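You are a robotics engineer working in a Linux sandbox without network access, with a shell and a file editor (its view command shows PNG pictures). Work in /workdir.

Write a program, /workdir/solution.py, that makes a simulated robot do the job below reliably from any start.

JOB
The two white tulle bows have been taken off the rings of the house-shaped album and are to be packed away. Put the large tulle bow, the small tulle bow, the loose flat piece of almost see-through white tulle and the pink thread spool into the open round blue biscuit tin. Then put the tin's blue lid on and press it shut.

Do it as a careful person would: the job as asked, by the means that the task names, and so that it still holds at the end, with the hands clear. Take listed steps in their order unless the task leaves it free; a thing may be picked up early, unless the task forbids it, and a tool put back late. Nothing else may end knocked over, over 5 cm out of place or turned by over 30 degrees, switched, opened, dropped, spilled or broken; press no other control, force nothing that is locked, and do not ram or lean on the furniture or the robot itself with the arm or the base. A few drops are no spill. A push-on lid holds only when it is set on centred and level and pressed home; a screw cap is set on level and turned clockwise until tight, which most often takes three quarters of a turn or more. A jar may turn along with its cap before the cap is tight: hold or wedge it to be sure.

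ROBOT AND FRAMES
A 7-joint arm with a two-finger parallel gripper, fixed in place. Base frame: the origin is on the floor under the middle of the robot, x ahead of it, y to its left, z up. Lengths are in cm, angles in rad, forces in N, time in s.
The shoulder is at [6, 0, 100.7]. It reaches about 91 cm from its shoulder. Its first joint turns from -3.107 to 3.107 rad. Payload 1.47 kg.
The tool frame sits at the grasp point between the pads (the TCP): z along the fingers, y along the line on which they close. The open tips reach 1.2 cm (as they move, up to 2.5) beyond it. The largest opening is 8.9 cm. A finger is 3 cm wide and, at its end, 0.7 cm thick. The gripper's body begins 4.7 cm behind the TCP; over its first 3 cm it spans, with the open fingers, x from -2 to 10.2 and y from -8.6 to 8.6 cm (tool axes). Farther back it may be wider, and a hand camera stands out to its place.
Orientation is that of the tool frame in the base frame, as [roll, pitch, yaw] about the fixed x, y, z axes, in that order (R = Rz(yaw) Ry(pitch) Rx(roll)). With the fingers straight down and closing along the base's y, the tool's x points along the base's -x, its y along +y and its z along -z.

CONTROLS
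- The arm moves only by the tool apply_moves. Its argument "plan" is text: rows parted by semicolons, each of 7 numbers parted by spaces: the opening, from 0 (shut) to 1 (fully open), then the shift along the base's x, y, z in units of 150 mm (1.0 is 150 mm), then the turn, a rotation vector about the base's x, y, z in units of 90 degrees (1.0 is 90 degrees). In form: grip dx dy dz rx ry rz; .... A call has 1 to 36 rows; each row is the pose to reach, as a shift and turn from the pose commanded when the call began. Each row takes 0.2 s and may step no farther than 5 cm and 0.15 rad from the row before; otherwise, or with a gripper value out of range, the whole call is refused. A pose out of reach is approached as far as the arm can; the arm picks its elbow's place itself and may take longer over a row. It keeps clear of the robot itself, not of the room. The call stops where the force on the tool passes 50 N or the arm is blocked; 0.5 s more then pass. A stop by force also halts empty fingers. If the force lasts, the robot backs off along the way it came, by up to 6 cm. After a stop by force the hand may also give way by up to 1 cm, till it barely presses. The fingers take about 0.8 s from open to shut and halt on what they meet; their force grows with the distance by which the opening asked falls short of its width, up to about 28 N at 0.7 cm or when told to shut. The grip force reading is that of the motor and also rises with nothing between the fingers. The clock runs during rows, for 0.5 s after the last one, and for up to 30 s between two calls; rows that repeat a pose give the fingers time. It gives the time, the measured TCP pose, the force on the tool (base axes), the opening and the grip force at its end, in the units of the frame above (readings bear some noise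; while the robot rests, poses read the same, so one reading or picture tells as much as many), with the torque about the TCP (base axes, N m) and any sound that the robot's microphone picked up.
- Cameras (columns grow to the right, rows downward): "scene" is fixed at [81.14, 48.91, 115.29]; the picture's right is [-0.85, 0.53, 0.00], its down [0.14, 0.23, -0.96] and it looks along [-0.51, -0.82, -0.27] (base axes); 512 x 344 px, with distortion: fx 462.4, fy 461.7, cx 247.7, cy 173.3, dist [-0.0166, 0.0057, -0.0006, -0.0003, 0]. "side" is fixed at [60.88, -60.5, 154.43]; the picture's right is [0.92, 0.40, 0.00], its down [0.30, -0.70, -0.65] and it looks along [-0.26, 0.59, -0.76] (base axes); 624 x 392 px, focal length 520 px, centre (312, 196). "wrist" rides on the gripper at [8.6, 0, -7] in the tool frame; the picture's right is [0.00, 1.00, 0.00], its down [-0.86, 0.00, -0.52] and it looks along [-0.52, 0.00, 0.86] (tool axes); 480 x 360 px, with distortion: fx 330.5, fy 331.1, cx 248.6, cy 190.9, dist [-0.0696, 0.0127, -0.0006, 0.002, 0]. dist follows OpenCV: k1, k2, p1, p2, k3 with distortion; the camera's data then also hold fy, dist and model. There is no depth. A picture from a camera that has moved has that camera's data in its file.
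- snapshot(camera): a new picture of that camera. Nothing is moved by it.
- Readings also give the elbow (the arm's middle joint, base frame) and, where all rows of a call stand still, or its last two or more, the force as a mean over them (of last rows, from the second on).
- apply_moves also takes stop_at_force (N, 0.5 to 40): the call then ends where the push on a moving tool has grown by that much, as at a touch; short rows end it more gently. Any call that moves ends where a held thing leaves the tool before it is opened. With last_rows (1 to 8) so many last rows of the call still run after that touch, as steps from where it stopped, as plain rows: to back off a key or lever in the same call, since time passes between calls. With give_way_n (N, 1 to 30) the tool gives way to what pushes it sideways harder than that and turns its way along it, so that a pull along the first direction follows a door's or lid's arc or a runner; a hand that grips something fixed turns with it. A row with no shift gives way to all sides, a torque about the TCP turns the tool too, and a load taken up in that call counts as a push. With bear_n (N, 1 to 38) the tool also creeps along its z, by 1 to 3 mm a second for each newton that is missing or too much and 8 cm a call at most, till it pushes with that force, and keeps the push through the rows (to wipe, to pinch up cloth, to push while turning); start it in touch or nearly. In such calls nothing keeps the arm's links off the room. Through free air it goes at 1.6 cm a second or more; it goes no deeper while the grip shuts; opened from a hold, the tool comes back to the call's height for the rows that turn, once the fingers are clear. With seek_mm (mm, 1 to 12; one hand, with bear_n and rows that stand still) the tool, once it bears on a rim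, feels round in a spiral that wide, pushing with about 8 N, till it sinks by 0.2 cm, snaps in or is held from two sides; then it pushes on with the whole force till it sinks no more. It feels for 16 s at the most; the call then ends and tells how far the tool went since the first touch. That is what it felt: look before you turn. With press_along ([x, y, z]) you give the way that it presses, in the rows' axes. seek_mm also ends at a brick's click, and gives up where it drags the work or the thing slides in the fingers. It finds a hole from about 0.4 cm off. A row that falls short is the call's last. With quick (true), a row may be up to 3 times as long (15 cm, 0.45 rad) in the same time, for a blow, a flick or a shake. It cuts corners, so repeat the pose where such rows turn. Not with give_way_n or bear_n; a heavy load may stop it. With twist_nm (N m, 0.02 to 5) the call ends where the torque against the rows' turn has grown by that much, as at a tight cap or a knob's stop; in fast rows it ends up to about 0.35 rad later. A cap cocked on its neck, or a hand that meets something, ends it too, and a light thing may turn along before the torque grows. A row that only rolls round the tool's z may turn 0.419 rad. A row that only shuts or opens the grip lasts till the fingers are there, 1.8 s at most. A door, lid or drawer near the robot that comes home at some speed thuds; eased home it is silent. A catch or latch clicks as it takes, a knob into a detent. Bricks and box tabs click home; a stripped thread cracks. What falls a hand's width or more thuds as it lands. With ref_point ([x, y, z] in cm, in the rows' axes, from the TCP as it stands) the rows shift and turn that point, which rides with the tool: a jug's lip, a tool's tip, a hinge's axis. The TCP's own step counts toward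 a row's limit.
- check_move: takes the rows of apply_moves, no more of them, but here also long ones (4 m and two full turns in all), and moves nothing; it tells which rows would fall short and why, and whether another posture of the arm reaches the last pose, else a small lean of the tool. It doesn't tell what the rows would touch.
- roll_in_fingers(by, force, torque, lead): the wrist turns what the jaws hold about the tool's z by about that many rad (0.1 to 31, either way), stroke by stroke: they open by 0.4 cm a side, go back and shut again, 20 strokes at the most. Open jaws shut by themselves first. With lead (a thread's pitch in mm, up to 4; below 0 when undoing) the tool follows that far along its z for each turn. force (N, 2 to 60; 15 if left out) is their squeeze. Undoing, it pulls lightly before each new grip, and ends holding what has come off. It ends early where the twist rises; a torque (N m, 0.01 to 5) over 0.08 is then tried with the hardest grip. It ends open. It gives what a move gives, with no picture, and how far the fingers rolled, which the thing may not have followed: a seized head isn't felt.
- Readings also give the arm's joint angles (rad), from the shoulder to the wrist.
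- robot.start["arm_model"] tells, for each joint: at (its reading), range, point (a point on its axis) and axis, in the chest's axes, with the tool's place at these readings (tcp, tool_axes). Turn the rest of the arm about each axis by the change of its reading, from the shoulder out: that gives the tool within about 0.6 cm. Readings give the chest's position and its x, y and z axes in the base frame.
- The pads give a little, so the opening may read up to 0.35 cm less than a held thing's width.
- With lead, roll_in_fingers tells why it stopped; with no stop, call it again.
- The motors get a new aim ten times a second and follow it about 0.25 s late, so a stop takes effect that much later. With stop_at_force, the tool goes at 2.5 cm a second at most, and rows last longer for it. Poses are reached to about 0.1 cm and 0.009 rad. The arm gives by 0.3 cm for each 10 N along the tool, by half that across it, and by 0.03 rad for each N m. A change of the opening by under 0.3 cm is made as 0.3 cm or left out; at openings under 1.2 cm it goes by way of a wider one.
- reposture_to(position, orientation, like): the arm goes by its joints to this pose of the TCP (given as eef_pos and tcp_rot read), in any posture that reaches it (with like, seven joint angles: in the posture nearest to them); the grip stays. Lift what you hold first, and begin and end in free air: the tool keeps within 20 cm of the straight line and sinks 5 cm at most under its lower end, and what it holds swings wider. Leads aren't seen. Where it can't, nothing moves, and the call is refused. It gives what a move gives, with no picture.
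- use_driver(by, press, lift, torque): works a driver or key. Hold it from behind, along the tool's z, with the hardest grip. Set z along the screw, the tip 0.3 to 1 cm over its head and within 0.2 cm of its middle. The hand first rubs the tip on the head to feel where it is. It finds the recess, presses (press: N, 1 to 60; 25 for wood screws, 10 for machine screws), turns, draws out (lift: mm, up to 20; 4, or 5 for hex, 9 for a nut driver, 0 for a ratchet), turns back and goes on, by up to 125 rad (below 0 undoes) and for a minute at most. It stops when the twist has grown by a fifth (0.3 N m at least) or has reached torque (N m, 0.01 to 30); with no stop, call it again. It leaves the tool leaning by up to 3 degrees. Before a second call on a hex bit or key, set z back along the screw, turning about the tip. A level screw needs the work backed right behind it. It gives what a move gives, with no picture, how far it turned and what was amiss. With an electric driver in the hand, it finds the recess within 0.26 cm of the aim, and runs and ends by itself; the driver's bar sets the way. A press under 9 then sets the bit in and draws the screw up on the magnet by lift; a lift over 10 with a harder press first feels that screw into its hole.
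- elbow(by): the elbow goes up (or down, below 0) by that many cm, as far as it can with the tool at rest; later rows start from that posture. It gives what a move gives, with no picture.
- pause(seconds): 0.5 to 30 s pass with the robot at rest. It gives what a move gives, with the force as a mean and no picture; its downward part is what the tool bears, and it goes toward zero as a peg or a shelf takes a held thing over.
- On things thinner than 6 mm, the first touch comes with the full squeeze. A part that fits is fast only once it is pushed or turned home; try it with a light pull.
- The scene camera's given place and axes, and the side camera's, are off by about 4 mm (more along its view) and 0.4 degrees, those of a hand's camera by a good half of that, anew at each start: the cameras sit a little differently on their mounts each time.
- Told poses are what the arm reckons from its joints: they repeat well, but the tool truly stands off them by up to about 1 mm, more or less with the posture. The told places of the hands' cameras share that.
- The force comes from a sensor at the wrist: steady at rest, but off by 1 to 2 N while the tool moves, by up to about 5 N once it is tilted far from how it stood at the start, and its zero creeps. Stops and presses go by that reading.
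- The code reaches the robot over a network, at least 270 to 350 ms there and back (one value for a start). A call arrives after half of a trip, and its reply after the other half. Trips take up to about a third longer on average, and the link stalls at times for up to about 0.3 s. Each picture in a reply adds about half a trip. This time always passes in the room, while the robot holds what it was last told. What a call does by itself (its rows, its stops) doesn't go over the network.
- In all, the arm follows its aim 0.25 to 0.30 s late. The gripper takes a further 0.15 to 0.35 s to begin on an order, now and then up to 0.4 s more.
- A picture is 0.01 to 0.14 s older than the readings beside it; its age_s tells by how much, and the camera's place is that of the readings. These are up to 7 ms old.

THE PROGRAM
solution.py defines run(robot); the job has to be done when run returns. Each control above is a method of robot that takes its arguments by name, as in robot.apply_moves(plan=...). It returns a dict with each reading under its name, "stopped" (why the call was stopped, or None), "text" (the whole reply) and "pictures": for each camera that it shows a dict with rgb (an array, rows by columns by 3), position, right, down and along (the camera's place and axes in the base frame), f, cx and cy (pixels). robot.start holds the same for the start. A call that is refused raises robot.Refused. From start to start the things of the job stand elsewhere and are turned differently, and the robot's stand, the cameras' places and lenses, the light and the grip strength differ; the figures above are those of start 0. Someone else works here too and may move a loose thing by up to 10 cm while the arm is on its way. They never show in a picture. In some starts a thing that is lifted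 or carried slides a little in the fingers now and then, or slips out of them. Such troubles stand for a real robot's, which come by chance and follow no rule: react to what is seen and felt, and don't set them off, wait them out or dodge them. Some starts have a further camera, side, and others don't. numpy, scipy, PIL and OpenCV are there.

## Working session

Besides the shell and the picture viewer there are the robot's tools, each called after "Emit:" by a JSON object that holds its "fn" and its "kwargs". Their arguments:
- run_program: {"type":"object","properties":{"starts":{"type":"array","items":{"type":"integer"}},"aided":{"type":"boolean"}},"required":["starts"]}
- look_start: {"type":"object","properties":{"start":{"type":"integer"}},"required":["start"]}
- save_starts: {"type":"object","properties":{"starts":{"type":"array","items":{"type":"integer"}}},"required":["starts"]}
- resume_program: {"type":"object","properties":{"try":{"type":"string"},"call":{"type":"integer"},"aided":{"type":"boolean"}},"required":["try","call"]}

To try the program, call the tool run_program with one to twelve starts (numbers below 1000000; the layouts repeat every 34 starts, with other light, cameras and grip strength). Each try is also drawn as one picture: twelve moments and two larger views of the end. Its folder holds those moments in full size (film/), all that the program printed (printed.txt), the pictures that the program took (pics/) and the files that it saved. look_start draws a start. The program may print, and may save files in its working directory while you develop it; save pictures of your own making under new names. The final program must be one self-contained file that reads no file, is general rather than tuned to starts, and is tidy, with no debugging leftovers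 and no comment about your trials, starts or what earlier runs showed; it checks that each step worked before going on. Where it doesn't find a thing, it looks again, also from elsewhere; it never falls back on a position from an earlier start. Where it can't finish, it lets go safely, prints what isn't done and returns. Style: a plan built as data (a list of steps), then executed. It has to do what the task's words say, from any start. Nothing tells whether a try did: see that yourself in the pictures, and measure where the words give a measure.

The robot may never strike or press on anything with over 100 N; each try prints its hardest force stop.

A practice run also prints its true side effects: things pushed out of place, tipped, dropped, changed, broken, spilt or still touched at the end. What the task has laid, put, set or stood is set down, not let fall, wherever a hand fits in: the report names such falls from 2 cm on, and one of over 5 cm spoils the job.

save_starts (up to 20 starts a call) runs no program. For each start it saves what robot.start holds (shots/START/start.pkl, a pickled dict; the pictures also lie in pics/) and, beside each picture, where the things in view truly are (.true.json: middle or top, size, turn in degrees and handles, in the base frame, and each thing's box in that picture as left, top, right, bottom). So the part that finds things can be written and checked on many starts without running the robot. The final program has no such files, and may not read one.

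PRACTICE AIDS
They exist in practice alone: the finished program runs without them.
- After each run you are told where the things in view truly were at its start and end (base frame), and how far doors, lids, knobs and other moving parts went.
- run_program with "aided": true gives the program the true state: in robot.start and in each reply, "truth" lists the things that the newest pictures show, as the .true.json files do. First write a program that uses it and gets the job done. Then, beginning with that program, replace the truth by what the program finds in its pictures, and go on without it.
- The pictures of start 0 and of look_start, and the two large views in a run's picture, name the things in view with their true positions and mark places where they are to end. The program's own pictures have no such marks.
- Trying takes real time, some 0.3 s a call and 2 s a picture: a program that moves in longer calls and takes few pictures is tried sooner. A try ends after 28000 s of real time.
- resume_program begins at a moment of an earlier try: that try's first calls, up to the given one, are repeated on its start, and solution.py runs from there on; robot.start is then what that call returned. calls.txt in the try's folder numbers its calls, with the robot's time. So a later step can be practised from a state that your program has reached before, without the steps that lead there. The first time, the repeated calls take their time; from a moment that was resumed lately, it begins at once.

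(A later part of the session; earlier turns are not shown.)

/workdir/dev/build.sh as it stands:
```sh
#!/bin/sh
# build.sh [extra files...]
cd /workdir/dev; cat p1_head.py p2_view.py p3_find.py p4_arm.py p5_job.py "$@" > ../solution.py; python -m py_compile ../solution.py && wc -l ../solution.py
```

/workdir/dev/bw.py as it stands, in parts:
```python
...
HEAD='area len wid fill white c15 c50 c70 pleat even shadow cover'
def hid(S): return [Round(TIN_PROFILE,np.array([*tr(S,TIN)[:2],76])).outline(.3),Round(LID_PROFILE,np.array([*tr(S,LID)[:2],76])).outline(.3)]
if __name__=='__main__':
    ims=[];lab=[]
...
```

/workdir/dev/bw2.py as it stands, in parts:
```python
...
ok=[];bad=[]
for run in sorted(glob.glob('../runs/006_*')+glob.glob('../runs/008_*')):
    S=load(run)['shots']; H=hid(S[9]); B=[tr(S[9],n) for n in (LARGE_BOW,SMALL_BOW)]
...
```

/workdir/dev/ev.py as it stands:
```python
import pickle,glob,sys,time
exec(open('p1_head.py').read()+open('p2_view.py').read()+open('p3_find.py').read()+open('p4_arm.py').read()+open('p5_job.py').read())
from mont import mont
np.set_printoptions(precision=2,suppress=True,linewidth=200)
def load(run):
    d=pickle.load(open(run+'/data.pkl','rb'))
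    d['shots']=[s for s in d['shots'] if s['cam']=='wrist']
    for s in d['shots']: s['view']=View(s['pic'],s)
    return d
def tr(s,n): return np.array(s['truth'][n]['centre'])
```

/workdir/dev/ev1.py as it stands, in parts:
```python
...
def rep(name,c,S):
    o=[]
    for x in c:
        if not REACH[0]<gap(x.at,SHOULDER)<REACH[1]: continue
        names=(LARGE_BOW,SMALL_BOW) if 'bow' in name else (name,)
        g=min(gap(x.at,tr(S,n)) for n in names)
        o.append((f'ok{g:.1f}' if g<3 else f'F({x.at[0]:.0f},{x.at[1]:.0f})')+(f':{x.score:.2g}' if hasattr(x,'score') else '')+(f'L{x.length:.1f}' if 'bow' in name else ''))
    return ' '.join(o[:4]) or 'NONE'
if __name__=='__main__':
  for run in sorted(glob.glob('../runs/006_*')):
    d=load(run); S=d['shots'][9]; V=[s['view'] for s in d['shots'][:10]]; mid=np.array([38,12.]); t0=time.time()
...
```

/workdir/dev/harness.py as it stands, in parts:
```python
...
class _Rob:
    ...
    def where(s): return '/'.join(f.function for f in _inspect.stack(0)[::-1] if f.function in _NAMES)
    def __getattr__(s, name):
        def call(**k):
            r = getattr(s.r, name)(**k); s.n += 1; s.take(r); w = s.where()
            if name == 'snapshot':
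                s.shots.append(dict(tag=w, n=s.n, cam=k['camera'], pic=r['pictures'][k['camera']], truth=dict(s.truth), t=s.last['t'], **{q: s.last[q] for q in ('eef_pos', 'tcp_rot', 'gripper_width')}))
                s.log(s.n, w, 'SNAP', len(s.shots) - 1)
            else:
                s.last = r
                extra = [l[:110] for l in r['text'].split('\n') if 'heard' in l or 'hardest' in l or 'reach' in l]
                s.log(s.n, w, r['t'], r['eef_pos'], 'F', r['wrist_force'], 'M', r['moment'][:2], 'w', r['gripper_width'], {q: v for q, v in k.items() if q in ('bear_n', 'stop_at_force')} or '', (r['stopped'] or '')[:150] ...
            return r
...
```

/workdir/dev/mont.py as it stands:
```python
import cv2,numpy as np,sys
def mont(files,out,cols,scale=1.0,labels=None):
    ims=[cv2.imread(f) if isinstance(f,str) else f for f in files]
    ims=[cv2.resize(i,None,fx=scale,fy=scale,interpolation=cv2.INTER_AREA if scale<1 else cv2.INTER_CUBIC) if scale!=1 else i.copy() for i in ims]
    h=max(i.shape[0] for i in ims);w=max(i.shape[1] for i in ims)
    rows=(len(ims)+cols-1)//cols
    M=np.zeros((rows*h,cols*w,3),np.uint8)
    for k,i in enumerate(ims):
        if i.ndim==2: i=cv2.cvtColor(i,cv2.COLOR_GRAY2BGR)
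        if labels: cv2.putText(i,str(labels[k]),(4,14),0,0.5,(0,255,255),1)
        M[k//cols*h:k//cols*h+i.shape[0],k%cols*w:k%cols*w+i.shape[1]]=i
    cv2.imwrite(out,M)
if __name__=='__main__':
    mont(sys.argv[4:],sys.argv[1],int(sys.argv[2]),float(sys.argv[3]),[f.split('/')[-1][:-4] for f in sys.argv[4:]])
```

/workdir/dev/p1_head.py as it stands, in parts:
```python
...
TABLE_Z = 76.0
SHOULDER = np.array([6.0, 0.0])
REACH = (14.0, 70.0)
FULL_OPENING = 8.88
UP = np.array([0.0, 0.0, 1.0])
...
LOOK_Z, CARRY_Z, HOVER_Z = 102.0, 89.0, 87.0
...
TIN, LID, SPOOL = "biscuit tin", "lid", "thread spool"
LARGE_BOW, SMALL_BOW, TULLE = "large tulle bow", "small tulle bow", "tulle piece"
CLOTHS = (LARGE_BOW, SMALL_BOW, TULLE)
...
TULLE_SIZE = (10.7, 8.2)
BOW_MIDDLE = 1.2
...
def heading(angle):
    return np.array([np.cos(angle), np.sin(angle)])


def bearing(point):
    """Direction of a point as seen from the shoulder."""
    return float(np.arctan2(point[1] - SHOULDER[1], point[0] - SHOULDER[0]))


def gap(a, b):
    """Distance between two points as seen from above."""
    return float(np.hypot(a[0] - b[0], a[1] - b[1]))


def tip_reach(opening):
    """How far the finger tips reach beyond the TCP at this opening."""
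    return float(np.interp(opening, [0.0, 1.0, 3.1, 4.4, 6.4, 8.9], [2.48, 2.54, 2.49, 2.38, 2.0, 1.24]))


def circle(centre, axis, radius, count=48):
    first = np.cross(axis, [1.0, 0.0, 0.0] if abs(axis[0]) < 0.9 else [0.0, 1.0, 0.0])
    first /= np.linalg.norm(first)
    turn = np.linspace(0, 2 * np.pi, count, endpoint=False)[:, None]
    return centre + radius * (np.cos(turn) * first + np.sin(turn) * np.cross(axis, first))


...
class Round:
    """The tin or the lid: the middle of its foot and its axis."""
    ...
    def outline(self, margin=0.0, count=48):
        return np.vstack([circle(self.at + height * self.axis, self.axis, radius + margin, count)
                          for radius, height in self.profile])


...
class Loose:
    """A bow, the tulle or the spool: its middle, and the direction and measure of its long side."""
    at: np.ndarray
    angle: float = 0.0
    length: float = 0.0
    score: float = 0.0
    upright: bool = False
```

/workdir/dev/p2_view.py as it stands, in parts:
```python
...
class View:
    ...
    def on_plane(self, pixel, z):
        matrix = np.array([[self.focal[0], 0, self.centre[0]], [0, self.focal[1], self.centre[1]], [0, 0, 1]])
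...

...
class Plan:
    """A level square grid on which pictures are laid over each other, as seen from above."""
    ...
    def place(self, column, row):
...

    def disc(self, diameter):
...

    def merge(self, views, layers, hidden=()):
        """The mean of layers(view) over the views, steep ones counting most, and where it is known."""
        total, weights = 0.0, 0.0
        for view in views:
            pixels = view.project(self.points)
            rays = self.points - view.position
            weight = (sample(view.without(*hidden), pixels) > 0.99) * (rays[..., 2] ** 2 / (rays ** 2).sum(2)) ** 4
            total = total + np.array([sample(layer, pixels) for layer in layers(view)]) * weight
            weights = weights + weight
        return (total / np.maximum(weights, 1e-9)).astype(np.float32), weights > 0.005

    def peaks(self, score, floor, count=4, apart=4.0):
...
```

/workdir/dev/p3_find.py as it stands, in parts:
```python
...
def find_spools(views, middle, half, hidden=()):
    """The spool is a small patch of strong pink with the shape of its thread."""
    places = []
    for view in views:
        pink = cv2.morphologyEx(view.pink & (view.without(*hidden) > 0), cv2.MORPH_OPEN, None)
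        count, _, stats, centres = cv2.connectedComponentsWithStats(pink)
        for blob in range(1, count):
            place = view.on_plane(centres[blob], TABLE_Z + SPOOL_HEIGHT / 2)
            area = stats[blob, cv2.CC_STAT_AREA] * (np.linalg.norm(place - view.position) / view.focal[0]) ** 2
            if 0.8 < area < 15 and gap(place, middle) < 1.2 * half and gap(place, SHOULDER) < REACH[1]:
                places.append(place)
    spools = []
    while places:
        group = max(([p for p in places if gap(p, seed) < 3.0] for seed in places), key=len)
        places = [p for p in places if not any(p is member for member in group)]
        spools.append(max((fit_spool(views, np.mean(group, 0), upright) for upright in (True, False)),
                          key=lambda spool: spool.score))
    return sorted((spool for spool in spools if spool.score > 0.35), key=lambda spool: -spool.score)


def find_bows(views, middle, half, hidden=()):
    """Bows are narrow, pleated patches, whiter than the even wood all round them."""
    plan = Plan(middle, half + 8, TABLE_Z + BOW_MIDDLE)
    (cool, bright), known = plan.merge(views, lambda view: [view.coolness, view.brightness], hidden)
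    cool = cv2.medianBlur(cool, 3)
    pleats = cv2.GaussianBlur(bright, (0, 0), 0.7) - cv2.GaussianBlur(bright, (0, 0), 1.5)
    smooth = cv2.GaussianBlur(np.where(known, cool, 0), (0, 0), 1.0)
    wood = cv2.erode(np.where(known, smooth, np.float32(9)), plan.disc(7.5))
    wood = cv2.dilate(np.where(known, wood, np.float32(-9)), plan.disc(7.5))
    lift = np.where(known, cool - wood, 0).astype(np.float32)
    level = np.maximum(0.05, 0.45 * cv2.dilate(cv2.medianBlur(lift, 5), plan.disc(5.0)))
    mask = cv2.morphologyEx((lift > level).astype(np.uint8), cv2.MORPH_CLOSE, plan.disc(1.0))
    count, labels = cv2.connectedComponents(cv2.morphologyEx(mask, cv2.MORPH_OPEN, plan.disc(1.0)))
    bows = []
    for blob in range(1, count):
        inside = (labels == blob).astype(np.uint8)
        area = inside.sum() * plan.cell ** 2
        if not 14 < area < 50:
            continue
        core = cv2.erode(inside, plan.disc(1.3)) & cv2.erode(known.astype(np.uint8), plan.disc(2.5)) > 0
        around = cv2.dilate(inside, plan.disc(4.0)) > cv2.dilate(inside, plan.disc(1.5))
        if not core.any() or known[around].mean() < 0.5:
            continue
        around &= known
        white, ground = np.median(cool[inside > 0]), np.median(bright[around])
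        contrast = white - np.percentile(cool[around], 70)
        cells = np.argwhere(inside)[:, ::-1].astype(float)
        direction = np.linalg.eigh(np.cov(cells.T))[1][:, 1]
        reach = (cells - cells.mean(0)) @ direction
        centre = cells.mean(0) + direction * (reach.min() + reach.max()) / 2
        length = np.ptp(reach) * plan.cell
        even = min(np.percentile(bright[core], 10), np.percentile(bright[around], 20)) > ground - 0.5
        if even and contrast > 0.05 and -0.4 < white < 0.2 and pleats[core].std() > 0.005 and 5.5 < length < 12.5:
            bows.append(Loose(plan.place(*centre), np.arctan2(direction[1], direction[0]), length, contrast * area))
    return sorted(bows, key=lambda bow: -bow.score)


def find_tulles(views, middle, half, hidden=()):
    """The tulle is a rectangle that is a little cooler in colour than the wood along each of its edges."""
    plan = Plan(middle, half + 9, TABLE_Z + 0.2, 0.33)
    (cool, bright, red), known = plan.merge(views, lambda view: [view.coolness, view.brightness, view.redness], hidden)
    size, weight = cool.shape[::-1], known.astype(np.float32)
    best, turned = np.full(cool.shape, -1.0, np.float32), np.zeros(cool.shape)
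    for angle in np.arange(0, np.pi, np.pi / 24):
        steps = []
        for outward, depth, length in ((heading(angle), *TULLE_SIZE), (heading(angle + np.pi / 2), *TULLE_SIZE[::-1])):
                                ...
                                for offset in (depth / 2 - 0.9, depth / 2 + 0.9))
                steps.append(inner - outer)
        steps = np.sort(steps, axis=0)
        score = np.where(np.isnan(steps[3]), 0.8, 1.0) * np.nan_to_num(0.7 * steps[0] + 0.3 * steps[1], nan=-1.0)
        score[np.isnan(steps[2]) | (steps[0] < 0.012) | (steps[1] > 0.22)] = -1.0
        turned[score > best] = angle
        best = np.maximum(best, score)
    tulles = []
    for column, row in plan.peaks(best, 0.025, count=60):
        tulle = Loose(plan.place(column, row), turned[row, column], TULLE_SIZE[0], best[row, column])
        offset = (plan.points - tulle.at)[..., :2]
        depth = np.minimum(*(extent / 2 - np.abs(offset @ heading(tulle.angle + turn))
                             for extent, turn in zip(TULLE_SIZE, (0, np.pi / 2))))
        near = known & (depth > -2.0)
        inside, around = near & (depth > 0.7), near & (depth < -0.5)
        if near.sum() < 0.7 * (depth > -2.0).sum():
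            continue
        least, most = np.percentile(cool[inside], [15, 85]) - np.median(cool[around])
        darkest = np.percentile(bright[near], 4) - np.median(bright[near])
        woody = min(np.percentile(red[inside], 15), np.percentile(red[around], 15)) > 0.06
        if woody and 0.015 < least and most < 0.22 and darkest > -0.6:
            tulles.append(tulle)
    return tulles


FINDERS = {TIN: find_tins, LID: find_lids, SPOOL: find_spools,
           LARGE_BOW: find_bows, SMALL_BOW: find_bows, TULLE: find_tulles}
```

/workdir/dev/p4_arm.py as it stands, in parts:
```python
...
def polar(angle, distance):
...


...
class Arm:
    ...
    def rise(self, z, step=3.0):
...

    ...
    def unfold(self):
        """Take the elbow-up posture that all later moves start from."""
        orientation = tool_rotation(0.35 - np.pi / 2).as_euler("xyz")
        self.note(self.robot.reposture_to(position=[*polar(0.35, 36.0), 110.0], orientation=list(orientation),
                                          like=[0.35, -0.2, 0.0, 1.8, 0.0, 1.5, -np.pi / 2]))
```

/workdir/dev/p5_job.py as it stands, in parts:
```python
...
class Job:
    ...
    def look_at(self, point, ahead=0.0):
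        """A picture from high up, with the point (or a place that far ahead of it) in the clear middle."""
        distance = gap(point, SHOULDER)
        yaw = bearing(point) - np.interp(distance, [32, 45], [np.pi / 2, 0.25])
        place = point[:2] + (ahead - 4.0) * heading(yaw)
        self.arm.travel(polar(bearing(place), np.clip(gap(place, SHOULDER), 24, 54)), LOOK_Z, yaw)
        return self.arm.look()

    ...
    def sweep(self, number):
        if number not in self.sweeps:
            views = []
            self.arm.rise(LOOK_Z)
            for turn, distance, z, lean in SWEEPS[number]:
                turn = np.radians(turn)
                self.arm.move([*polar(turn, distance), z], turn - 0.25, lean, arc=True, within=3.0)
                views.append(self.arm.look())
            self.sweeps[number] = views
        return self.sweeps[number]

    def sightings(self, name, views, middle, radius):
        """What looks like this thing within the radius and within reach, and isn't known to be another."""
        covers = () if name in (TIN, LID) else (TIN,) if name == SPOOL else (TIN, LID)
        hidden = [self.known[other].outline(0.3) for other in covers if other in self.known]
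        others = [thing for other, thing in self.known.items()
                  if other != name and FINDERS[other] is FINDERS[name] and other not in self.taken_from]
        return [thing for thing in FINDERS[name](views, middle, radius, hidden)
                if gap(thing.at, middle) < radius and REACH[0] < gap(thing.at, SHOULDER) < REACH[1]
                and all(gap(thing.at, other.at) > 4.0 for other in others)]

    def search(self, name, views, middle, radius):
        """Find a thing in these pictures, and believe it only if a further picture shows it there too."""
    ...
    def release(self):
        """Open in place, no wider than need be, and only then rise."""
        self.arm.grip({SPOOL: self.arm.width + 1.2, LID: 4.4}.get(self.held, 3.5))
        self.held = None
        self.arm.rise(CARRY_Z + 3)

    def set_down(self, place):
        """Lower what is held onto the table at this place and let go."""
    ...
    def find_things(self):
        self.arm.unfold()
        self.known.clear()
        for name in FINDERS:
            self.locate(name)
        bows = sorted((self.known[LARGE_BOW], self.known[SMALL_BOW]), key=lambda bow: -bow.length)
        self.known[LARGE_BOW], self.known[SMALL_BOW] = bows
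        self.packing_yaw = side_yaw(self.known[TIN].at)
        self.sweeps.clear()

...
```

```bash
cd /workdir/dev; grep -v SNAP ../runs/008_start5/log.txt | sed -n '66,86p' | cut -c1-105; ls ../runs/008_start5 ../runs/008_start5/film | head -30; grep -v SNAP ../runs/008_start22/log.txt | grep -B3 -m1 reach | cut -c1-250
```

```text
124 find_things/locate/sweep 186.4 [34.07, -21.07, 106.03] F [-0.3, 0.2, -0.3] M [0.01, -0.04] w 8.89    
126 find_things/locate/sweep 189.2 [40.24, -25.93, 104.95] F [-0.1, -0.1, -0.1] M [0.03, -0.01] w 8.89   
128 find_things/locate/sweep 192.2 [48.55, -6.8, 105.12] F [-0.1, -0.4, 0.2] M [0.07, -0.03] w 8.89    15
130 find_things/locate/sweep 194.6 [46.57, 14.02, 104.96] F [0.2, 0.2, -0.1] M [-0.01, 0.03] w 8.89    15
132 find_things/locate/sweep 197.7 [35.46, 31.39, 104.96] F [-0.5, -0.3, 0.0] M [0.04, -0.08] w 8.89    1
134 find_things/locate/sweep 199.9 [17.07, 41.62, 104.97] F [-0.2, 0.2, 0.1] M [-0.02, -0.02] w 8.89    1
136 find_things/locate/search/look_at/travel 206.0 [28.15, 17.7, 102.03] F [-0.1, 0.0, -0.2] M [0.01, -0.
138 find_things/locate/search/look_at/travel 210.4 [41.17, 35.96, 102.04] F [-0.2, -0.8, 0.0] M [0.13, -0
140 find_things/locate/search/look_at/travel 212.8 [26.28, 32.73, 101.91] F [0.0, 0.0, 0.1] M [0.02, 0.0]
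142 find_things/locate/search/look_at/travel 217.0 [53.48, 25.76, 102.14] F [-0.3, -0.2, 0.0] M [0.04, -0
144 find_things/locate/search/look_at/travel 225.9 [4.5, -24.05, 101.95] F [-0.3, -0.3, -0.3] M [0.05, -0
146 find_things/locate/sweep 232.1 [33.74, 10.28, 102.57] F [0.2, -0.2, 0.1] M [0.05, 0.02] w 8.89   ["ou
147 find_things/locate/sweep 233.1 [33.7, 10.38, 102.58] F [0.5, -0.2, 0.0] M [0.05, 0.06] w 8.89   ["out
148 find_things/locate/sweep 234.1 [33.61, 10.56, 102.58] F [0.2, -0.2, -0.1] M [0.05, 0.03] w 8.89   ["o
!! Setback (find the things): the arm can't reach [  6.  33. 103.]
149 find_things/unfold 237.0 [39.84, 12.29, 110.02] F [0.1, -0.3, -0.4] M [0.05, 0.0] w 8.89    193
150 find_things/locate/sweep 241.4 [15.02, 33.82, 106.01] F [-0.2, -0.4, -0.2] M [0.05, -0.01] w 8.89    
152 find_things/locate/sweep 244.2 [29.77, 25.72, 106.0] F [-0.1, 0.0, -0.2] M [0.01, -0.01] w 8.89    19
154 find_things/locate/sweep 246.4 [39.15, 11.35, 105.99] F [0.2, -0.3, 0.1] M [0.05, 0.01] w 8.89    199
156 find_things/locate/sweep 249.3 [40.64, -5.37, 105.96] F [-0.2, -0.1, 0.0] M [0.02, -0.04] w 8.89    2
158 find_things/locate/sweep 251.5 [33.92, -21.22, 106.05] F [-0.1, -0.3, -0.2] M [0.07, -0.01] w 8.89   
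../runs/008_start5:
calls.txt
data.pkl
film
film.png
log.txt
pics
printed.txt
solution.py

../runs/008_start5/film:
00_0s.png
01_18s.png
02_36s.png
03_58s.png
04_76s.png
05_98s.png
06_118s.png
07_144s.png
08_176s.png
09_210s.png
10_254s.png
11_300s.png
26 find_things/locate/search/look_at/travel 37.1 [27.85, 38.31, 102.05] F [-0.2, 0.1, -0.1] M [-0.02, -0.03] w 8.89    32
28 find_things/locate/search/look_at/travel 41.3 [53.61, 25.45, 101.98] F [-0.1, 0.0, -0.1] M [0.0, 0.0] w 8.89    36
30 find_things/locate/search/look_at/travel 43.9 [52.56, 12.22, 102.0] F [0.0, -0.1, 0.1] M [0.02, 0.01] w 8.89    38
32 find_things/locate/search/look_at/travel 52.3 [-12.77, 31.15, 101.95] F [-0.2, -0.3, 0.0] M [0.06, -0.03] w 8.89   ["out of reach, approached as far as the arm can: row 21 (row 21: the arm would meet the robot's body; short by "] 48
```

```bash
cd /workdir/dev; python - <<'E'
s=open('p3_find.py').read()
a=s.index('def find_bows'); b=s.index('def find_tulles')
s=s[:a]+'''def find_bows(views, middle, half, hidden=()):
    """Bows are narrow patches, whiter than the evenly lit wood all round them."""
    plan = Plan(middle, half + 8, TABLE_Z + BOW_MIDDLE)
    (cool, bright), known = plan.merge(views, lambda view: [view.coolness, view.brightness], hidden)
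    cool = cv2.medianBlur(cool, 3)
    smooth = cv2.GaussianBlur(np.where(known, cool, 0), (0, 0), 1.0)
    wood = cv2.erode(np.where(known, smooth, np.float32(9)), plan.disc(7.5))
    wood = cv2.dilate(np.where(known, wood, np.float32(-9)), plan.disc(7.5))
    whitest = cv2.dilate(cv2.medianBlur(np.where(known, cool, np.float32(-9)), 5), plan.disc(5.0))
    mask = known & (cool - wood > np.maximum(0.015, 0.45 * (whitest - wood)))
    mask = cv2.morphologyEx(mask.astype(np.uint8), cv2.MORPH_CLOSE, plan.disc(1.0))
    count, labels, stats, _ = cv2.connectedComponentsWithStats(cv2.morphologyEx(mask, cv2.MORPH_OPEN, plan.disc(1.5)))
    bows = []
    for blob in range(1, count):
        area = stats[blob, cv2.CC_STAT_AREA] * plan.cell ** 2
        if not 16 < area < 44:
            continue
        inside = (labels == blob).astype(np.uint8)
        around = cv2.dilate(inside, plan.disc(4.0)) > cv2.dilate(inside, plan.disc(1.0))
        if known[around].mean() < 0.55:
            continue
        inside, around = inside > 0, around & known
        white = np.median(cool[inside])
        contrast = white - np.percentile(cool[around], 70)
        shade = min(np.percentile(bright[inside], 15), np.percentile(bright[around], 20)) - np.median(bright[around])
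        cells = np.argwhere(inside)[:, ::-1].astype(float)
        axes = np.linalg.eigh(np.cov(cells.T))[1]
        spread = (cells - cells.mean(0)) @ axes
        width, length = np.ptp(spread, axis=0) * plan.cell
        centre = cells.mean(0) + axes[:, 1] * (spread[:, 1].min() + spread[:, 1].max()) / 2
        if contrast > 0.045 and -0.4 < white < 0.2 and shade > -0.45 and 3.0 < width < 6.4 and 5.5 < length < 12.5:
            bows.append(Loose(plan.place(*centre), np.arctan2(axes[1, 1], axes[0, 1]), length, contrast * area))
    return sorted(bows, key=lambda bow: -bow.score)


'''+s[b:]
s=s.replace("gap(place, SHOULDER) < REACH[1]:","within_reach(place):")
open('p3_find.py','w').write(s)
s=open('p1_head.py').read()
s=s.replace("REACH = (14.0, 70.0)\n","")
s=s.replace("def tip_reach",'''def within_reach(point):
    return 15.0 < gap(point, SHOULDER) < 70.0 and -1.1 < bearing(point) < 1.5


def tip_reach''')
open('p1_head.py','w').write(s)
s=open('p5_job.py').read()
s=s.replace('''                  if other != name and FINDERS[other] is FINDERS[name] and other not in self.taken_from]''','''                  if name in CLOTHS and other in CLOTHS and other != name and other not in self.taken_from]''')
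s=s.replace('''and REACH[0] < gap(thing.at, SHOULDER) < REACH[1]
''','''and within_reach(thing.at)
''')
s=s.replace('''            self.arm.rise(LOOK_Z)
            for turn''','''            self.arm.unfold()
            for turn''')
s=s.replace('''        self.arm.unfold()
        self.known.clear()''','''        self.known.clear()''')
s=s.replace('''        arm.rise(CARRY_Z + 3)
        arm.opening = FULL_OPENING
        self.sweeps.clear()''','''        arm.unfold()
        arm.opening = FULL_OPENING
        self.sweeps.clear()''')
s=s.replace("24, 54)), LOOK_Z, yaw)","24, 54)), LOOK_Z, yaw, within=3.0)")
open('p5_job.py','w').write(s)
s=open('p4_arm.py').read()
s=s.replace('''        """Take the elbow-up posture that all later moves start from."""
''','''        """Rise clear of everything and take the elbow-up posture that suits all moves over the table."""
        self.rise(LOOK_Z + 3)
''')
open('p4_arm.py','w').write(s)
s=open('harness.py').read()
s=s.replace("extra or '', round","extra or '', (np.round(eval(re.search(r'joint angles: (.*)', r['text'])[1]), 1)[[0, 2, 3, 4]] if 'travel' in w else ''), round")
open('harness.py','w').write(s)
E
sed -i 's/if not REACH\[0\]<gap(x.at,SHOULDER)<REACH\[1\]/if not within_reach(x.at)/' ev1.py
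cat > ev9.py <<'E'
from ev import *
from ev1 import rep
from bw import hid
for run in sorted(glob.glob('../runs/006_*')+glob.glob('../runs/008_*')):
    S=load(run)['shots']; V=[s['view'] for s in S[:10]]
    print(run[8:].replace('start',''),*[rep(n,FINDERS[n](V,polar(.3,25),68,hid(S[9])),S[9])+' |' for n in (LARGE_BOW,TULLE)])
E
python ev9.py; ./build.sh harness.py
```

```text
006_0 ok0.6:5L7.8 ok0.6:3.3L10.2 | ok0.2:0.063 F(11,18):0.036 |
006_10 ok0.8:5.1L7.6 ok0.4:4.1L10.4 | F(12,17):0.084 ok0.4:0.077 |
006_11 ok0.7:7.2L8.0 ok0.6:5.7L10.2 | ok0.5:0.075 |
006_15 ok0.6:4.7L8.0 ok0.6:2.6L9.7 | ok0.1:0.073 F(12,17):0.069 |
006_22 ok0.7:7.1L7.9 ok0.3:5.4L10.2 | ok0.4:0.08 |
006_26 ok0.4:6.3L7.7 ok0.7:4.8L10.0 | F(11,17):0.085 ok0.3:0.072 |
006_27 ok0.3:7.1L7.8 ok0.8:6.2L10.2 | ok0.3:0.08 F(11,47):0.039 |
006_29 ok0.5:5.8L7.8 ok0.7:4.9L10.2 F(69,-25):1.8L9.3 | ok0.6:0.073 |
006_31 ok0.4:8.4L10.2 ok0.6:8.3L7.6 | ok0.3:0.085 F(71,21):0.056 |
006_4 F(8,25):7L10.5 ok0.4:6.3L7.8 ok0.5:5.8L10.2 F(14,44):1.3L6.0 | ok0.1:0.061 |
006_6 ok0.6:7.9L7.9 ok0.8:7.1L10.2 | ok0.6:0.083 F(11,47):0.043 |
006_9 ok0.3:5.3L10.5 ok0.7:5.2L7.6 F(16,-16):3.8L6.4 | ok1.1:0.043 |
008_0 ok0.6:5.1L7.8 ok0.6:3.2L10.2 | ok0.2:0.063 F(59,35):0.054 |
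008_22 ok0.8:7L8.1 ok0.3:5.2L10.2 | ok0.4:0.08 |
008_26 ok0.4:6.4L7.7 ok0.7:4.9L10.0 | F(11,18):0.074 ok0.1:0.072 |
008_33 ok0.5:6.6L8.1 ok0.6:4.7L10.5 | F(10,44):0.05 |
008_5 ok0.3:6L7.9 ok0.6:4.1L10.4 | ok0.4:0.044 |
008_8 ok0.7:7.3L7.8 ok0.5:7.2L10.3 | ok0.7:0.087 F(11,48):0.05 |
994 ../solution.py
```

```bash
cd /workdir/dev; cat > tu.py <<'E'
from ev import *
from bw import hid
src=open('p3_find.py').read(); src=src[src.index('def find_tulles'):src.index('FINDERS =')]
src=src.replace("        if woody and 0.015 < least and most < 0.22 and darkest > -0.6:","""        grain = cv2.GaussianBlur(bright, (0, 0), 0.6) - cv2.GaussianBlur(bright, (0, 0), 1.5); sure=cv2.erode(known.astype(np.uint8),plan.disc(2.5))>0
        g=[np.median(np.abs(grain[m&sure])) if (m&sure).any() else 0 for m in (near&(depth>1.5),around)]
        tulle.dbg=np.array([tulle.score,least,most,darkest,np.percentile(red[inside], 15), np.percentile(red[around], 15),np.median(cool[inside]),100*g[0],g[0]/(g[1]+1e-6),np.median(bright[inside])-np.median(bright[around])])
        if 1:""").replace("0.025, count","0.015, count")
exec(src)
if __name__=='__main__':
  ok=[];bad=[]
  for run in sorted(glob.glob('../runs/006_*')+glob.glob('../runs/008_*')):
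    S=load(run)['shots']; H=hid(S[9]); B=tr(S[9],TULLE)
    sets=[('S',[s['view'] for s in S[:10]],polar(.3,25),68)]+[(i,[s['view']],s['view'].on_plane((240,150),76),10) for i,s in enumerate(S[:32]) if i>=10]
    if run[-2:] in('33','t5') and '008' in run: sets.append(('S2',[s['view'] for s in S[16:30]],polar(.3,25),68))
    for tag,V,m,h in sets:
        for t in find_tulles(V,m,h,H):
            p=t.at
            if within_reach(p) and gap(p,m)<h:
                g=gap(p,B); (ok if g<1.5 else bad if g>4 and min(gap(p,tr(S[9],n)) for n in (LARGE_BOW,SMALL_BOW))>5 else []).append((run[8:].replace('start',''),tag,np.round(p[:2]),t.dbg))
  pickle.dump((ok,bad),open('tul.pkl','wb'))
  O=np.array([o[3] for o in ok]); print(len(ok),len(bad),'score least most darkest redin redring cool grain ratio shade'); print(np.percentile(O,[0,5,50,95,100],axis=0))
  for o in ok:
      if o[0] in('008_33','008_5','006_9'): print(*o)
E
python tu.py
```

```text
47 696 score least most darkest redin redring cool grain ratio shade
[[ 0.04  0.01  0.08 -0.48  0.07  0.02 -0.38  0.37  0.6   0.  ]
 [ 0.05  0.05  0.09 -0.47  0.13  0.14 -0.36  0.54  0.61  0.01]
 [ 0.08  0.07  0.11 -0.29  0.16  0.18 -0.3   0.81  0.76  0.04]
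 [ 0.09  0.1   0.14 -0.23  0.2   0.22 -0.21  1.02  1.    0.12]
 [ 0.1   0.1   0.15 -0.22  0.21  0.23 -0.2   1.06  1.05  0.14]]
006_9 S [41. -6.] [ 0.04  0.06  0.09 -0.26  0.16  0.12 -0.28  0.58  1.    0.  ]
006_9 15 [41. -6.] [ 0.07  0.07  0.1  -0.39  0.17  0.15 -0.28  0.83  0.91  0.03]
008_33 20 [41. -6.] [ 0.05  0.01  0.12 -0.47  0.07  0.02 -0.28  0.54  0.71  0.03]
008_5 S [46.  0.] [ 0.04  0.06  0.11 -0.28  0.15  0.14 -0.3   0.37  0.67  0.06]
008_5 S2 [46. -1.] [ 0.06  0.07  0.11 -0.22  0.16  0.15 -0.3   0.42  0.78  0.05]
```

```bash
cd /workdir/dev; cat > ev8.py <<'E'
from ev import *
from bw import hid
S=load('../runs/008_start33')['shots']; c=tr(S[9],TULLE); ims=[];lab=[]
for ix in (range(10),range(16,30),[2],[3],[6],[10],[19],[20],[21],[24]):
    plan=Plan(c,14,76.2,.1); V=[S[i]['view'] for i in ix]
    L,known=plan.merge(V,lambda v:[v.coolness,v.rgb[...,2],v.rgb[...,1],v.rgb[...,0]],hid(S[9]))
    ims.append(np.vstack([np.dstack([((L[0]+.55)*450).clip(0,255)*known]*3)[::-1],np.dstack(L[1:])[::-1]]).astype(np.uint8)); lab.append(str(ix))
mont(ims,'m.png',5,1,lab)
E
python ev8.py
```

```text
(no output)
```

View /workdir/dev/m.png

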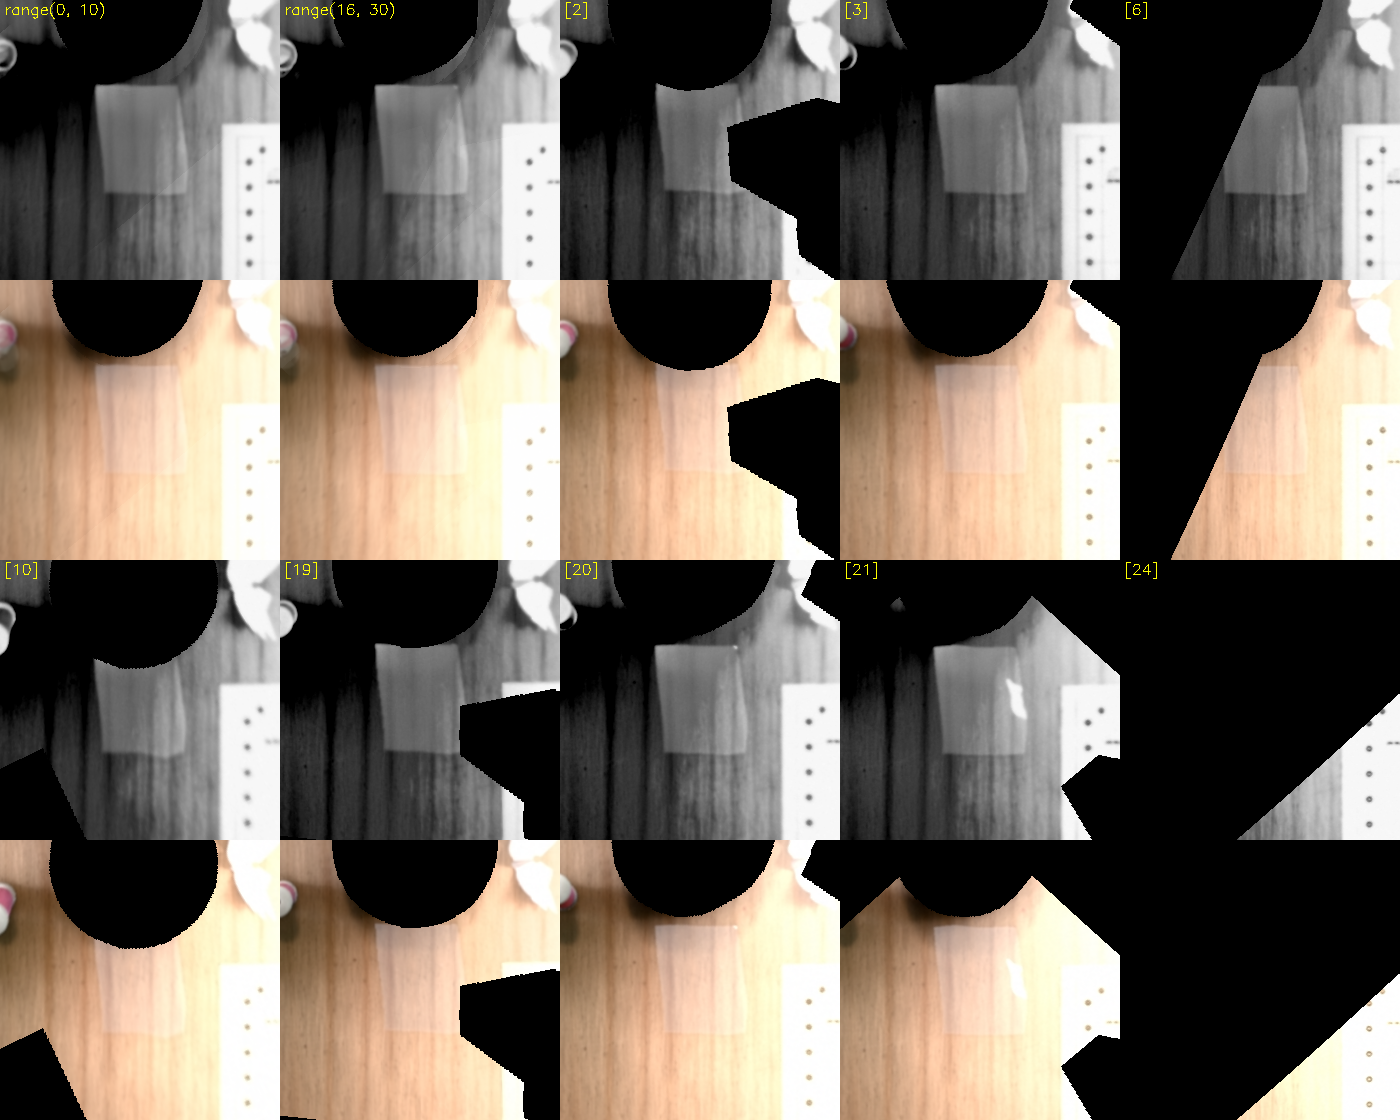

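```bash
cd /workdir/dev; python - <<'E'
s=open('p3_find.py').read()
a=s.index('def find_tulles'); b=s.index('FINDERS =')
s=s[:a]+'''def rectangle_scores(plan, layer, known, size):
    """For each cell, how well the layer steps down across all edges of a rectangle there, and at which turn."""
    weight = known.astype(np.float32)
    grid = np.dstack(np.meshgrid(*[np.arange(-15, 16) * plan.cell] * 2))
    best, turned = np.full(layer.shape, -1.0, np.float32), np.zeros(layer.shape)
    for angle in np.arange(0, np.pi, np.pi / 24):
        steps = []
        for outward, depth, length in ((heading(angle), *size), (heading(angle + np.pi / 2), *size[::-1])):
            band = (np.abs(grid @ outward) < 0.45) & (np.abs(grid @ [-outward[1], outward[0]]) < 0.4 * length)
            band = band.astype(np.float32) / band.sum()
            cover = cv2.filter2D(weight, -1, band, borderType=cv2.BORDER_CONSTANT)
            mean = cv2.filter2D(layer * weight, -1, band, borderType=cv2.BORDER_CONSTANT) / np.maximum(cover, 0.01)
            mean[cover < 0.3] = np.nan
            for side in (-1, 1):
                inner, outer = (cv2.warpAffine(mean, np.c_[np.eye(2), -side * outward * offset / plan.cell],
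                                               layer.shape[::-1], flags=cv2.INTER_NEAREST, borderValue=np.nan)
                                for offset in (depth / 2 - 0.75, depth / 2 + 0.75))
                steps.append(inner - outer)
        steps = np.sort(steps, axis=0)
        score = np.where(np.isnan(steps[3]), 0.8, 1.0) * (0.5 * steps[0] + 0.5 * steps[1])
        score[np.isnan(steps[2]) | (steps[0] < 0.01) | (steps[1] > 0.2)] = -1.0
        turned[score > best] = angle
        best = np.maximum(best, score)
    return best, turned


def find_tulles(views, middle, half, hidden=()):
    """The tulle is a rectangle, a little cooler in colour than the wood, through which the wood's grain shows."""
    plan = Plan(middle, half + 9, TABLE_Z + 0.2, 0.33)
    (cool, bright, red), known = plan.merge(views, lambda view: [view.coolness, view.brightness, view.redness], hidden)
    cool = cool - plan.blur(cool, known, 4.0)
    grain = np.abs(plan.blur(bright, known, 0.2) - plan.blur(bright, known, 0.5))
    scores, turned = rectangle_scores(plan, cool, known, TULLE_SIZE)
    tulles = []
    for column, row in plan.peaks(scores, 0.025, count=60):
        tulle = Loose(plan.place(column, row), turned[row, column], TULLE_SIZE[0], scores[row, column])
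        offset = (plan.points - tulle.at)[..., :2]
        depth = np.minimum(*(extent / 2 - np.abs(offset @ heading(tulle.angle + turn))
                             for extent, turn in zip(TULLE_SIZE, (0, np.pi / 2))))
        near = known & (depth > -2.0)
        inside, around = near & (depth > 1.2), near & (depth < -0.5)
        if near.sum() < 0.7 * (depth > -2.0).sum():
            continue
        least, most = np.percentile(cool[inside], [15, 85]) - np.median(cool[around])
        shade = np.percentile(bright[near], 4) - np.median(bright[near])
        woody = min(np.percentile(red[inside], 30), np.percentile(red[around], 40)) > 0.05
        clear = np.median(grain[inside]) > 0.4 * np.median(grain[around])
        tulle.dbg = np.array([tulle.score, least, most, shade, np.percentile(red[inside], 30), np.percentile(red[around], 40), np.median(grain[inside]) / np.median(grain[around]), np.median(cool[inside])-np.median(cool[around])])
        if woody and clear and 0.0 < least and most < 0.18 and shade > -0.7:
            tulles.append(tulle)
    return tulles


'''+s[b:]
open('p3_find.py','w').write(s)
s=open('p2_view.py').read()
s=s.replace("    def merge(self",'''    def blur(self, layer, known, sigma):
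        """A smoothed layer, to which only the known cells add."""
        total, weight = (cv2.GaussianBlur(part.astype(np.float32), (0, 0), sigma / self.cell) for part in (layer * known, known))
        return total / np.maximum(weight, 1e-6)

    def merge(self''')
open('p2_view.py','w').write(s)
s=open('p3_find.py').read()
s=s.replace('''    smooth = cv2.GaussianBlur(np.where(known, cool, 0), (0, 0), 1.0)
    wood = cv2.erode(np.where(known, smooth, np.float32(9)), plan.disc(7.5))''','''    wood = cv2.erode(np.where(known, plan.blur(cool, known, 0.3), np.float32(9)), plan.disc(7.5))''')
open('p3_find.py','w').write(s)
s=open('tu.py').read()
s=s[:s.index("src=open")]+s[s.index("if __name__"):].replace('score least most darkest redin redring cool grain ratio shade','score least most shade redin redring ratio lift')
s+='''  print('BAD')
  for o in sorted(bad,key=lambda o:-o[3][0])[:22]: print(*o)
'''
open('tu.py','w').write(s)
E
python tu.py
```

```text
48 40 score least most shade redin redring ratio lift
[[ 0.06  0.04  0.07 -0.61  0.12  0.11  0.59  0.06]
 [ 0.06  0.05  0.08 -0.52  0.14  0.16  0.63  0.06]
 [ 0.07  0.07  0.09 -0.3   0.17  0.2   0.8   0.08]
 [ 0.09  0.09  0.12 -0.23  0.22  0.24  1.02  0.1 ]
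 [ 0.09  0.09  0.13 -0.22  0.22  0.25  1.07  0.11]]
006_9 S [41. -6.] [ 0.06  0.05  0.08 -0.29  0.18  0.19  0.89  0.06]
006_9 15 [41. -6.] [ 0.08  0.06  0.09 -0.37  0.18  0.2   0.89  0.07]
008_33 20 [41. -6.] [ 0.06  0.04  0.09 -0.58  0.14  0.11  0.65  0.07]
008_33 S2 [41. -6.] [ 0.07  0.04  0.09 -0.61  0.12  0.12  0.85  0.06]
008_5 S [46. -0.] [ 0.06  0.05  0.07 -0.27  0.17  0.18  0.78  0.06]
008_5 S2 [46. -0.] [ 0.07  0.06  0.08 -0.23  0.17  0.2   0.81  0.07]
BAD
006_31 16 [26.  5.] [ 0.11  0.05  0.18 -0.68  0.21  0.25  0.67  0.12]
006_31 17 [26.  5.] [ 0.07  0.02  0.16 -0.63  0.21  0.25  0.59  0.11]
008_33 17 [12. 34.] [ 0.06  0.03  0.12 -0.33  0.23  0.26  0.83  0.09]
008_33 31 [10. 34.] [ 0.06  0.03  0.15 -0.45  0.24  0.28  0.59  0.11]
006_29 16 [28. 26.] [ 0.05  0.01  0.1  -0.67  0.2   0.21  0.68  0.05]
008_0 S [13. 16.] [ 0.05  0.01  0.14 -0.19  0.24  0.27  0.46  0.07]
008_0 S [42. 35.] [ 0.05  0.04  0.13 -0.29  0.28  0.31  0.73  0.07]
006_27 S [11. 61.] [ 0.05  0.02  0.05 -0.43  0.15  0.17  0.79  0.04]
006_0 S [42. 35.] [ 0.05  0.03  0.13 -0.29  0.28  0.31  0.78  0.08]
008_22 24 [12. 43.] [ 0.05  0.03  0.17 -0.28  0.19  0.26  0.47  0.11]
006_15 S [26. 42.] [ 0.05  0.02  0.12 -0.36  0.23  0.23  0.95  0.07]
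008_5 S [ 66. -21.] [ 0.04  0.    0.06 -0.37  0.05  0.08  1.37  0.04]
006_6 21 [49. 27.] [ 0.04  0.04  0.1  -0.39  0.2   0.24  0.74  0.08]
008_0 S [33. 11.] [ 0.04  0.01  0.13 -0.38  0.31  0.32  0.79  0.06]
008_8 12 [28.  5.] [ 0.04  0.    0.07 -0.28  0.2   0.22  0.71  0.04]
006_27 11 [60. 10.] [ 0.04  0.02  0.08 -0.12  0.08  0.1   1.01  0.05]
006_6 20 [47. 27.] [ 0.04  0.03  0.08 -0.35  0.21  0.24  0.75  0.05]
006_27 11 [56. 18.] [ 0.04  0.    0.16 -0.16  0.09  0.12  0.86  0.03]
006_0 11 [ 58. -26.] [ 0.03  0.02  0.15 -0.31  0.11  0.2   0.88  0.04]
006_6 18 [47. 27.] [ 0.03  0.03  0.07 -0.39  0.21  0.24  0.74  0.05]
006_10 15 [40. -7.] [ 0.03  0.01  0.09 -0.31  0.19  0.22  0.96  0.04]
008_5 15 [26. 27.] [ 0.03  0.03  0.13 -0.36  0.21  0.23  0.79  0.07]
```

```bash
cd /workdir/dev; python - <<'E'
s=open('p3_find.py').read()
s=s.replace("        shade = np.percentile(bright[near], 4) - np.median(bright[near])\n","        shade = np.percentile(marks[near], 3)\n").replace("most < 0.18 and shade > -0.7","most < 0.16 and shade > -0.25")
s=s.replace("    scores, turned =","    marks = bright - plan.blur(bright, known, 1.5)\n    scores, turned =").replace("scores, 0.025, count=60","scores, 0.035, count=60")
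open('p3_find.py','w').write(s)
s=open('bw.py').read()
s=s.replace("76])).outline(.3)]","76])).outline(.3),Round(((2.4,0),(2.4,4.3)),np.array([*tr(S,SPOOL)[:2],76])).outline()]")
open('bw.py','w').write(s)
E
python tu.py
```

```text
48 9 score least most shade redin redring ratio lift
[[ 0.06  0.04  0.07 -0.19  0.12  0.11  0.59  0.06]
 [ 0.06  0.05  0.08 -0.15  0.14  0.16  0.63  0.06]
 [ 0.07  0.07  0.09 -0.08  0.17  0.2   0.8   0.08]
 [ 0.09  0.09  0.12 -0.06  0.22  0.24  1.02  0.1 ]
 [ 0.09  0.09  0.13 -0.04  0.22  0.25  1.07  0.11]]
006_9 S [41. -6.] [ 0.06  0.05  0.08 -0.06  0.18  0.19  0.89  0.06]
006_9 15 [41. -6.] [ 0.08  0.06  0.09 -0.08  0.18  0.2   0.89  0.07]
008_33 20 [41. -6.] [ 0.06  0.04  0.09 -0.17  0.14  0.11  0.65  0.07]
008_33 S2 [41. -6.] [ 0.07  0.04  0.09 -0.13  0.12  0.12  0.85  0.06]
008_5 S [46. -0.] [ 0.06  0.05  0.07 -0.04  0.17  0.18  0.78  0.06]
008_5 S2 [46. -0.] [ 0.07  0.06  0.08 -0.05  0.17  0.2   0.81  0.07]
BAD
008_33 31 [10. 34.] [ 0.06  0.03  0.15 -0.24  0.24  0.28  0.59  0.11]
008_0 S [42. 35.] [ 0.05  0.04  0.13 -0.11  0.28  0.31  0.73  0.07]
006_0 S [42. 35.] [ 0.05  0.03  0.13 -0.11  0.28  0.31  0.78  0.08]
006_15 S [26. 33.] [ 0.05  0.02  0.12 -0.17  0.22  0.24  0.85  0.07]
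008_8 12 [28.  6.] [ 0.05  0.02  0.08 -0.16  0.2   0.22  0.74  0.06]
006_6 21 [49. 27.] [ 0.04  0.04  0.1  -0.19  0.2   0.24  0.74  0.08]
008_0 S [33. 11.] [ 0.04  0.01  0.13 -0.18  0.31  0.32  0.79  0.06]
006_27 11 [60. 10.] [ 0.04  0.02  0.08 -0.04  0.08  0.1   1.01  0.05]
006_27 11 [56. 18.] [ 0.04  0.    0.16 -0.06  0.09  0.12  0.86  0.03]
```

```bash
cd /workdir/dev; cat > t.py <<'E'
from ev import *
from bw import hid
S=load('../runs/008_start33')['shots']; c=tr(S[9],TULLE); V=[s['view'] for s in S[:10]]
for m,h in ((c,6),(polar(.3,25),68)):
    plan=Plan(m,h+9,76.2,.33); (cool,),known=plan.merge(V,lambda v:[v.coolness],hid(S[9])); cool=cool-plan.blur(cool,known,4.)
    sc,tu=rectangle_scores(plan,cool,known,TULLE_SIZE)
    P=[(i,plan.place(*p),sc[p[1],p[0]],tu[p[1],p[0]]) for i,p in enumerate(plan.peaks(sc,.02,count=200))]
    print(len(P),[p for p in P if gap(p[1],c)<6], [t.dbg for t in find_tulles(V,m,h,hid(S[9])) if gap(t.at,c)<3])
E
python t.py
```

```text
17 [(0, array([40.91, -5.45, 76.2 ]), np.float64(0.06525179743766785), np.float64(1.5707963267948966)), (8, array([36.62, -5.45, 76.2 ]), np.float64(0.030076894909143448), np.float64(1.5707963267948966)), (13, array([37.61, -1.49, 76.2 ]), np.float64(0.02148370742797852), np.float64(0.916297857297023))] [array([ 0.07,  0.05,  0.09, -0.19,  0.16,  0.13,  0.78,  0.06])]
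200 [(63, array([40.99, -5.26, 76.2 ]), np.float64(0.06353550404310226), np.float64(1.7016960206944711)), (147, array([36.7 , -5.26, 76.2 ]), np.float64(0.03135339170694351), np.float64(1.5707963267948966))] []
```

```bash
cd /workdir/dev; python - <<'E'
s=open('p3_find.py').read()
s=s.replace("scores, 0.035, count=60","scores, 0.035, count=200")
import re
s=re.sub(r"        tulle.dbg = .*\n","",s)
open('p3_find.py','w').write(s)
s=open('p1_head.py').read()
s=s.replace("    upright: bool = False\n","""    upright: bool = False

    def outline(self, margin=0.0):
        return np.vstack([circle(self.at + side * UP, UP, self.length / 2 + margin, 12) for side in (-2.0, 2.0)])
""")
open('p1_head.py','w').write(s)
s=open('p5_job.py').read()
s=s.replace("covers = () if name in (TIN, LID) else (TIN,) if name == SPOOL else (TIN, LID)","covers = (TIN, LID, SPOOL) if name in CLOTHS else (TIN,) if name == SPOOL else ()")
open('p5_job.py','w').write(s)
E
python ev9.py; ./build.sh harness.py; python -m pyflakes ../solution.py 2>&1 | head
```

```text
006_0 ok0.6:5L7.8 ok0.6:3.3L10.2 | ok0.2:0.068 F(42,35):0.051 F(45,22):0.039 |
006_10 ok0.8:5.1L7.6 ok0.4:4.1L10.4 | ok0.1:0.078 F(53,-41):0.04 |
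006_11 ok0.7:7.2L8.0 ok0.6:5.7L10.2 | ok0.1:0.067 |
006_15 ok0.6:4.7L8.0 ok0.6:2.6L9.7 | ok0.1:0.065 F(26,33):0.05 F(14,51):0.044 F(25,38):0.043 |
006_22 ok0.7:7.1L7.9 ok0.3:5.4L10.2 | ok0.4:0.084 F(30,3):0.039 |
006_26 ok0.4:6.3L7.7 ok0.7:4.8L10.0 | ok0.1:0.076 |
006_27 ok0.3:7.1L7.8 ok0.8:6.2L10.2 | ok0.1:0.077 |
006_29 ok0.5:5.8L7.8 ok0.7:4.9L10.2 F(69,-25):1.8L9.3 | ok0.2:0.067 F(25,32):0.052 F(27,42):0.048 F(13,50):0.045 |
006_31 ok0.4:8.4L10.2 ok0.6:8.3L7.6 | ok0.3:0.082 F(71,21):0.036 |
006_4 F(8,25):7L10.5 ok0.4:6.3L7.8 ok0.5:5.8L10.2 F(14,44):1.3L6.0 | ok0.1:0.065 |
006_6 ok0.6:7.9L7.9 ok0.8:7.1L10.2 | ok0.4:0.079 F(28,6):0.047 F(11,50):0.04 F(20,29):0.04 |
006_9 ok0.3:5.3L10.5 ok0.7:5.2L7.6 F(16,-16):3.8L6.4 | ok0.4:0.059 |
008_0 ok0.6:5.1L7.8 ok0.6:3.2L10.2 | ok0.2:0.068 F(42,35):0.052 F(33,11):0.042 F(45,22):0.038 |
008_22 ok0.8:7L8.1 ok0.3:5.2L10.2 | ok0.4:0.085 F(30,3):0.046 |
008_26 ok0.4:6.4L7.7 ok0.7:4.9L10.0 | ok0.1:0.075 |
008_33 ok0.5:6.6L8.1 ok0.6:4.7L10.5 | ok0.6:0.064 F(28,7):0.047 |
008_5 ok0.3:6L7.9 ok0.6:4.1L10.4 | ok0.2:0.06 |
008_8 ok0.7:7.3L7.8 ok0.5:7.2L10.3 | ok0.3:0.089 F(28,7):0.037 |
1011 ../solution.py
python3.13: No module named pyflakes
```

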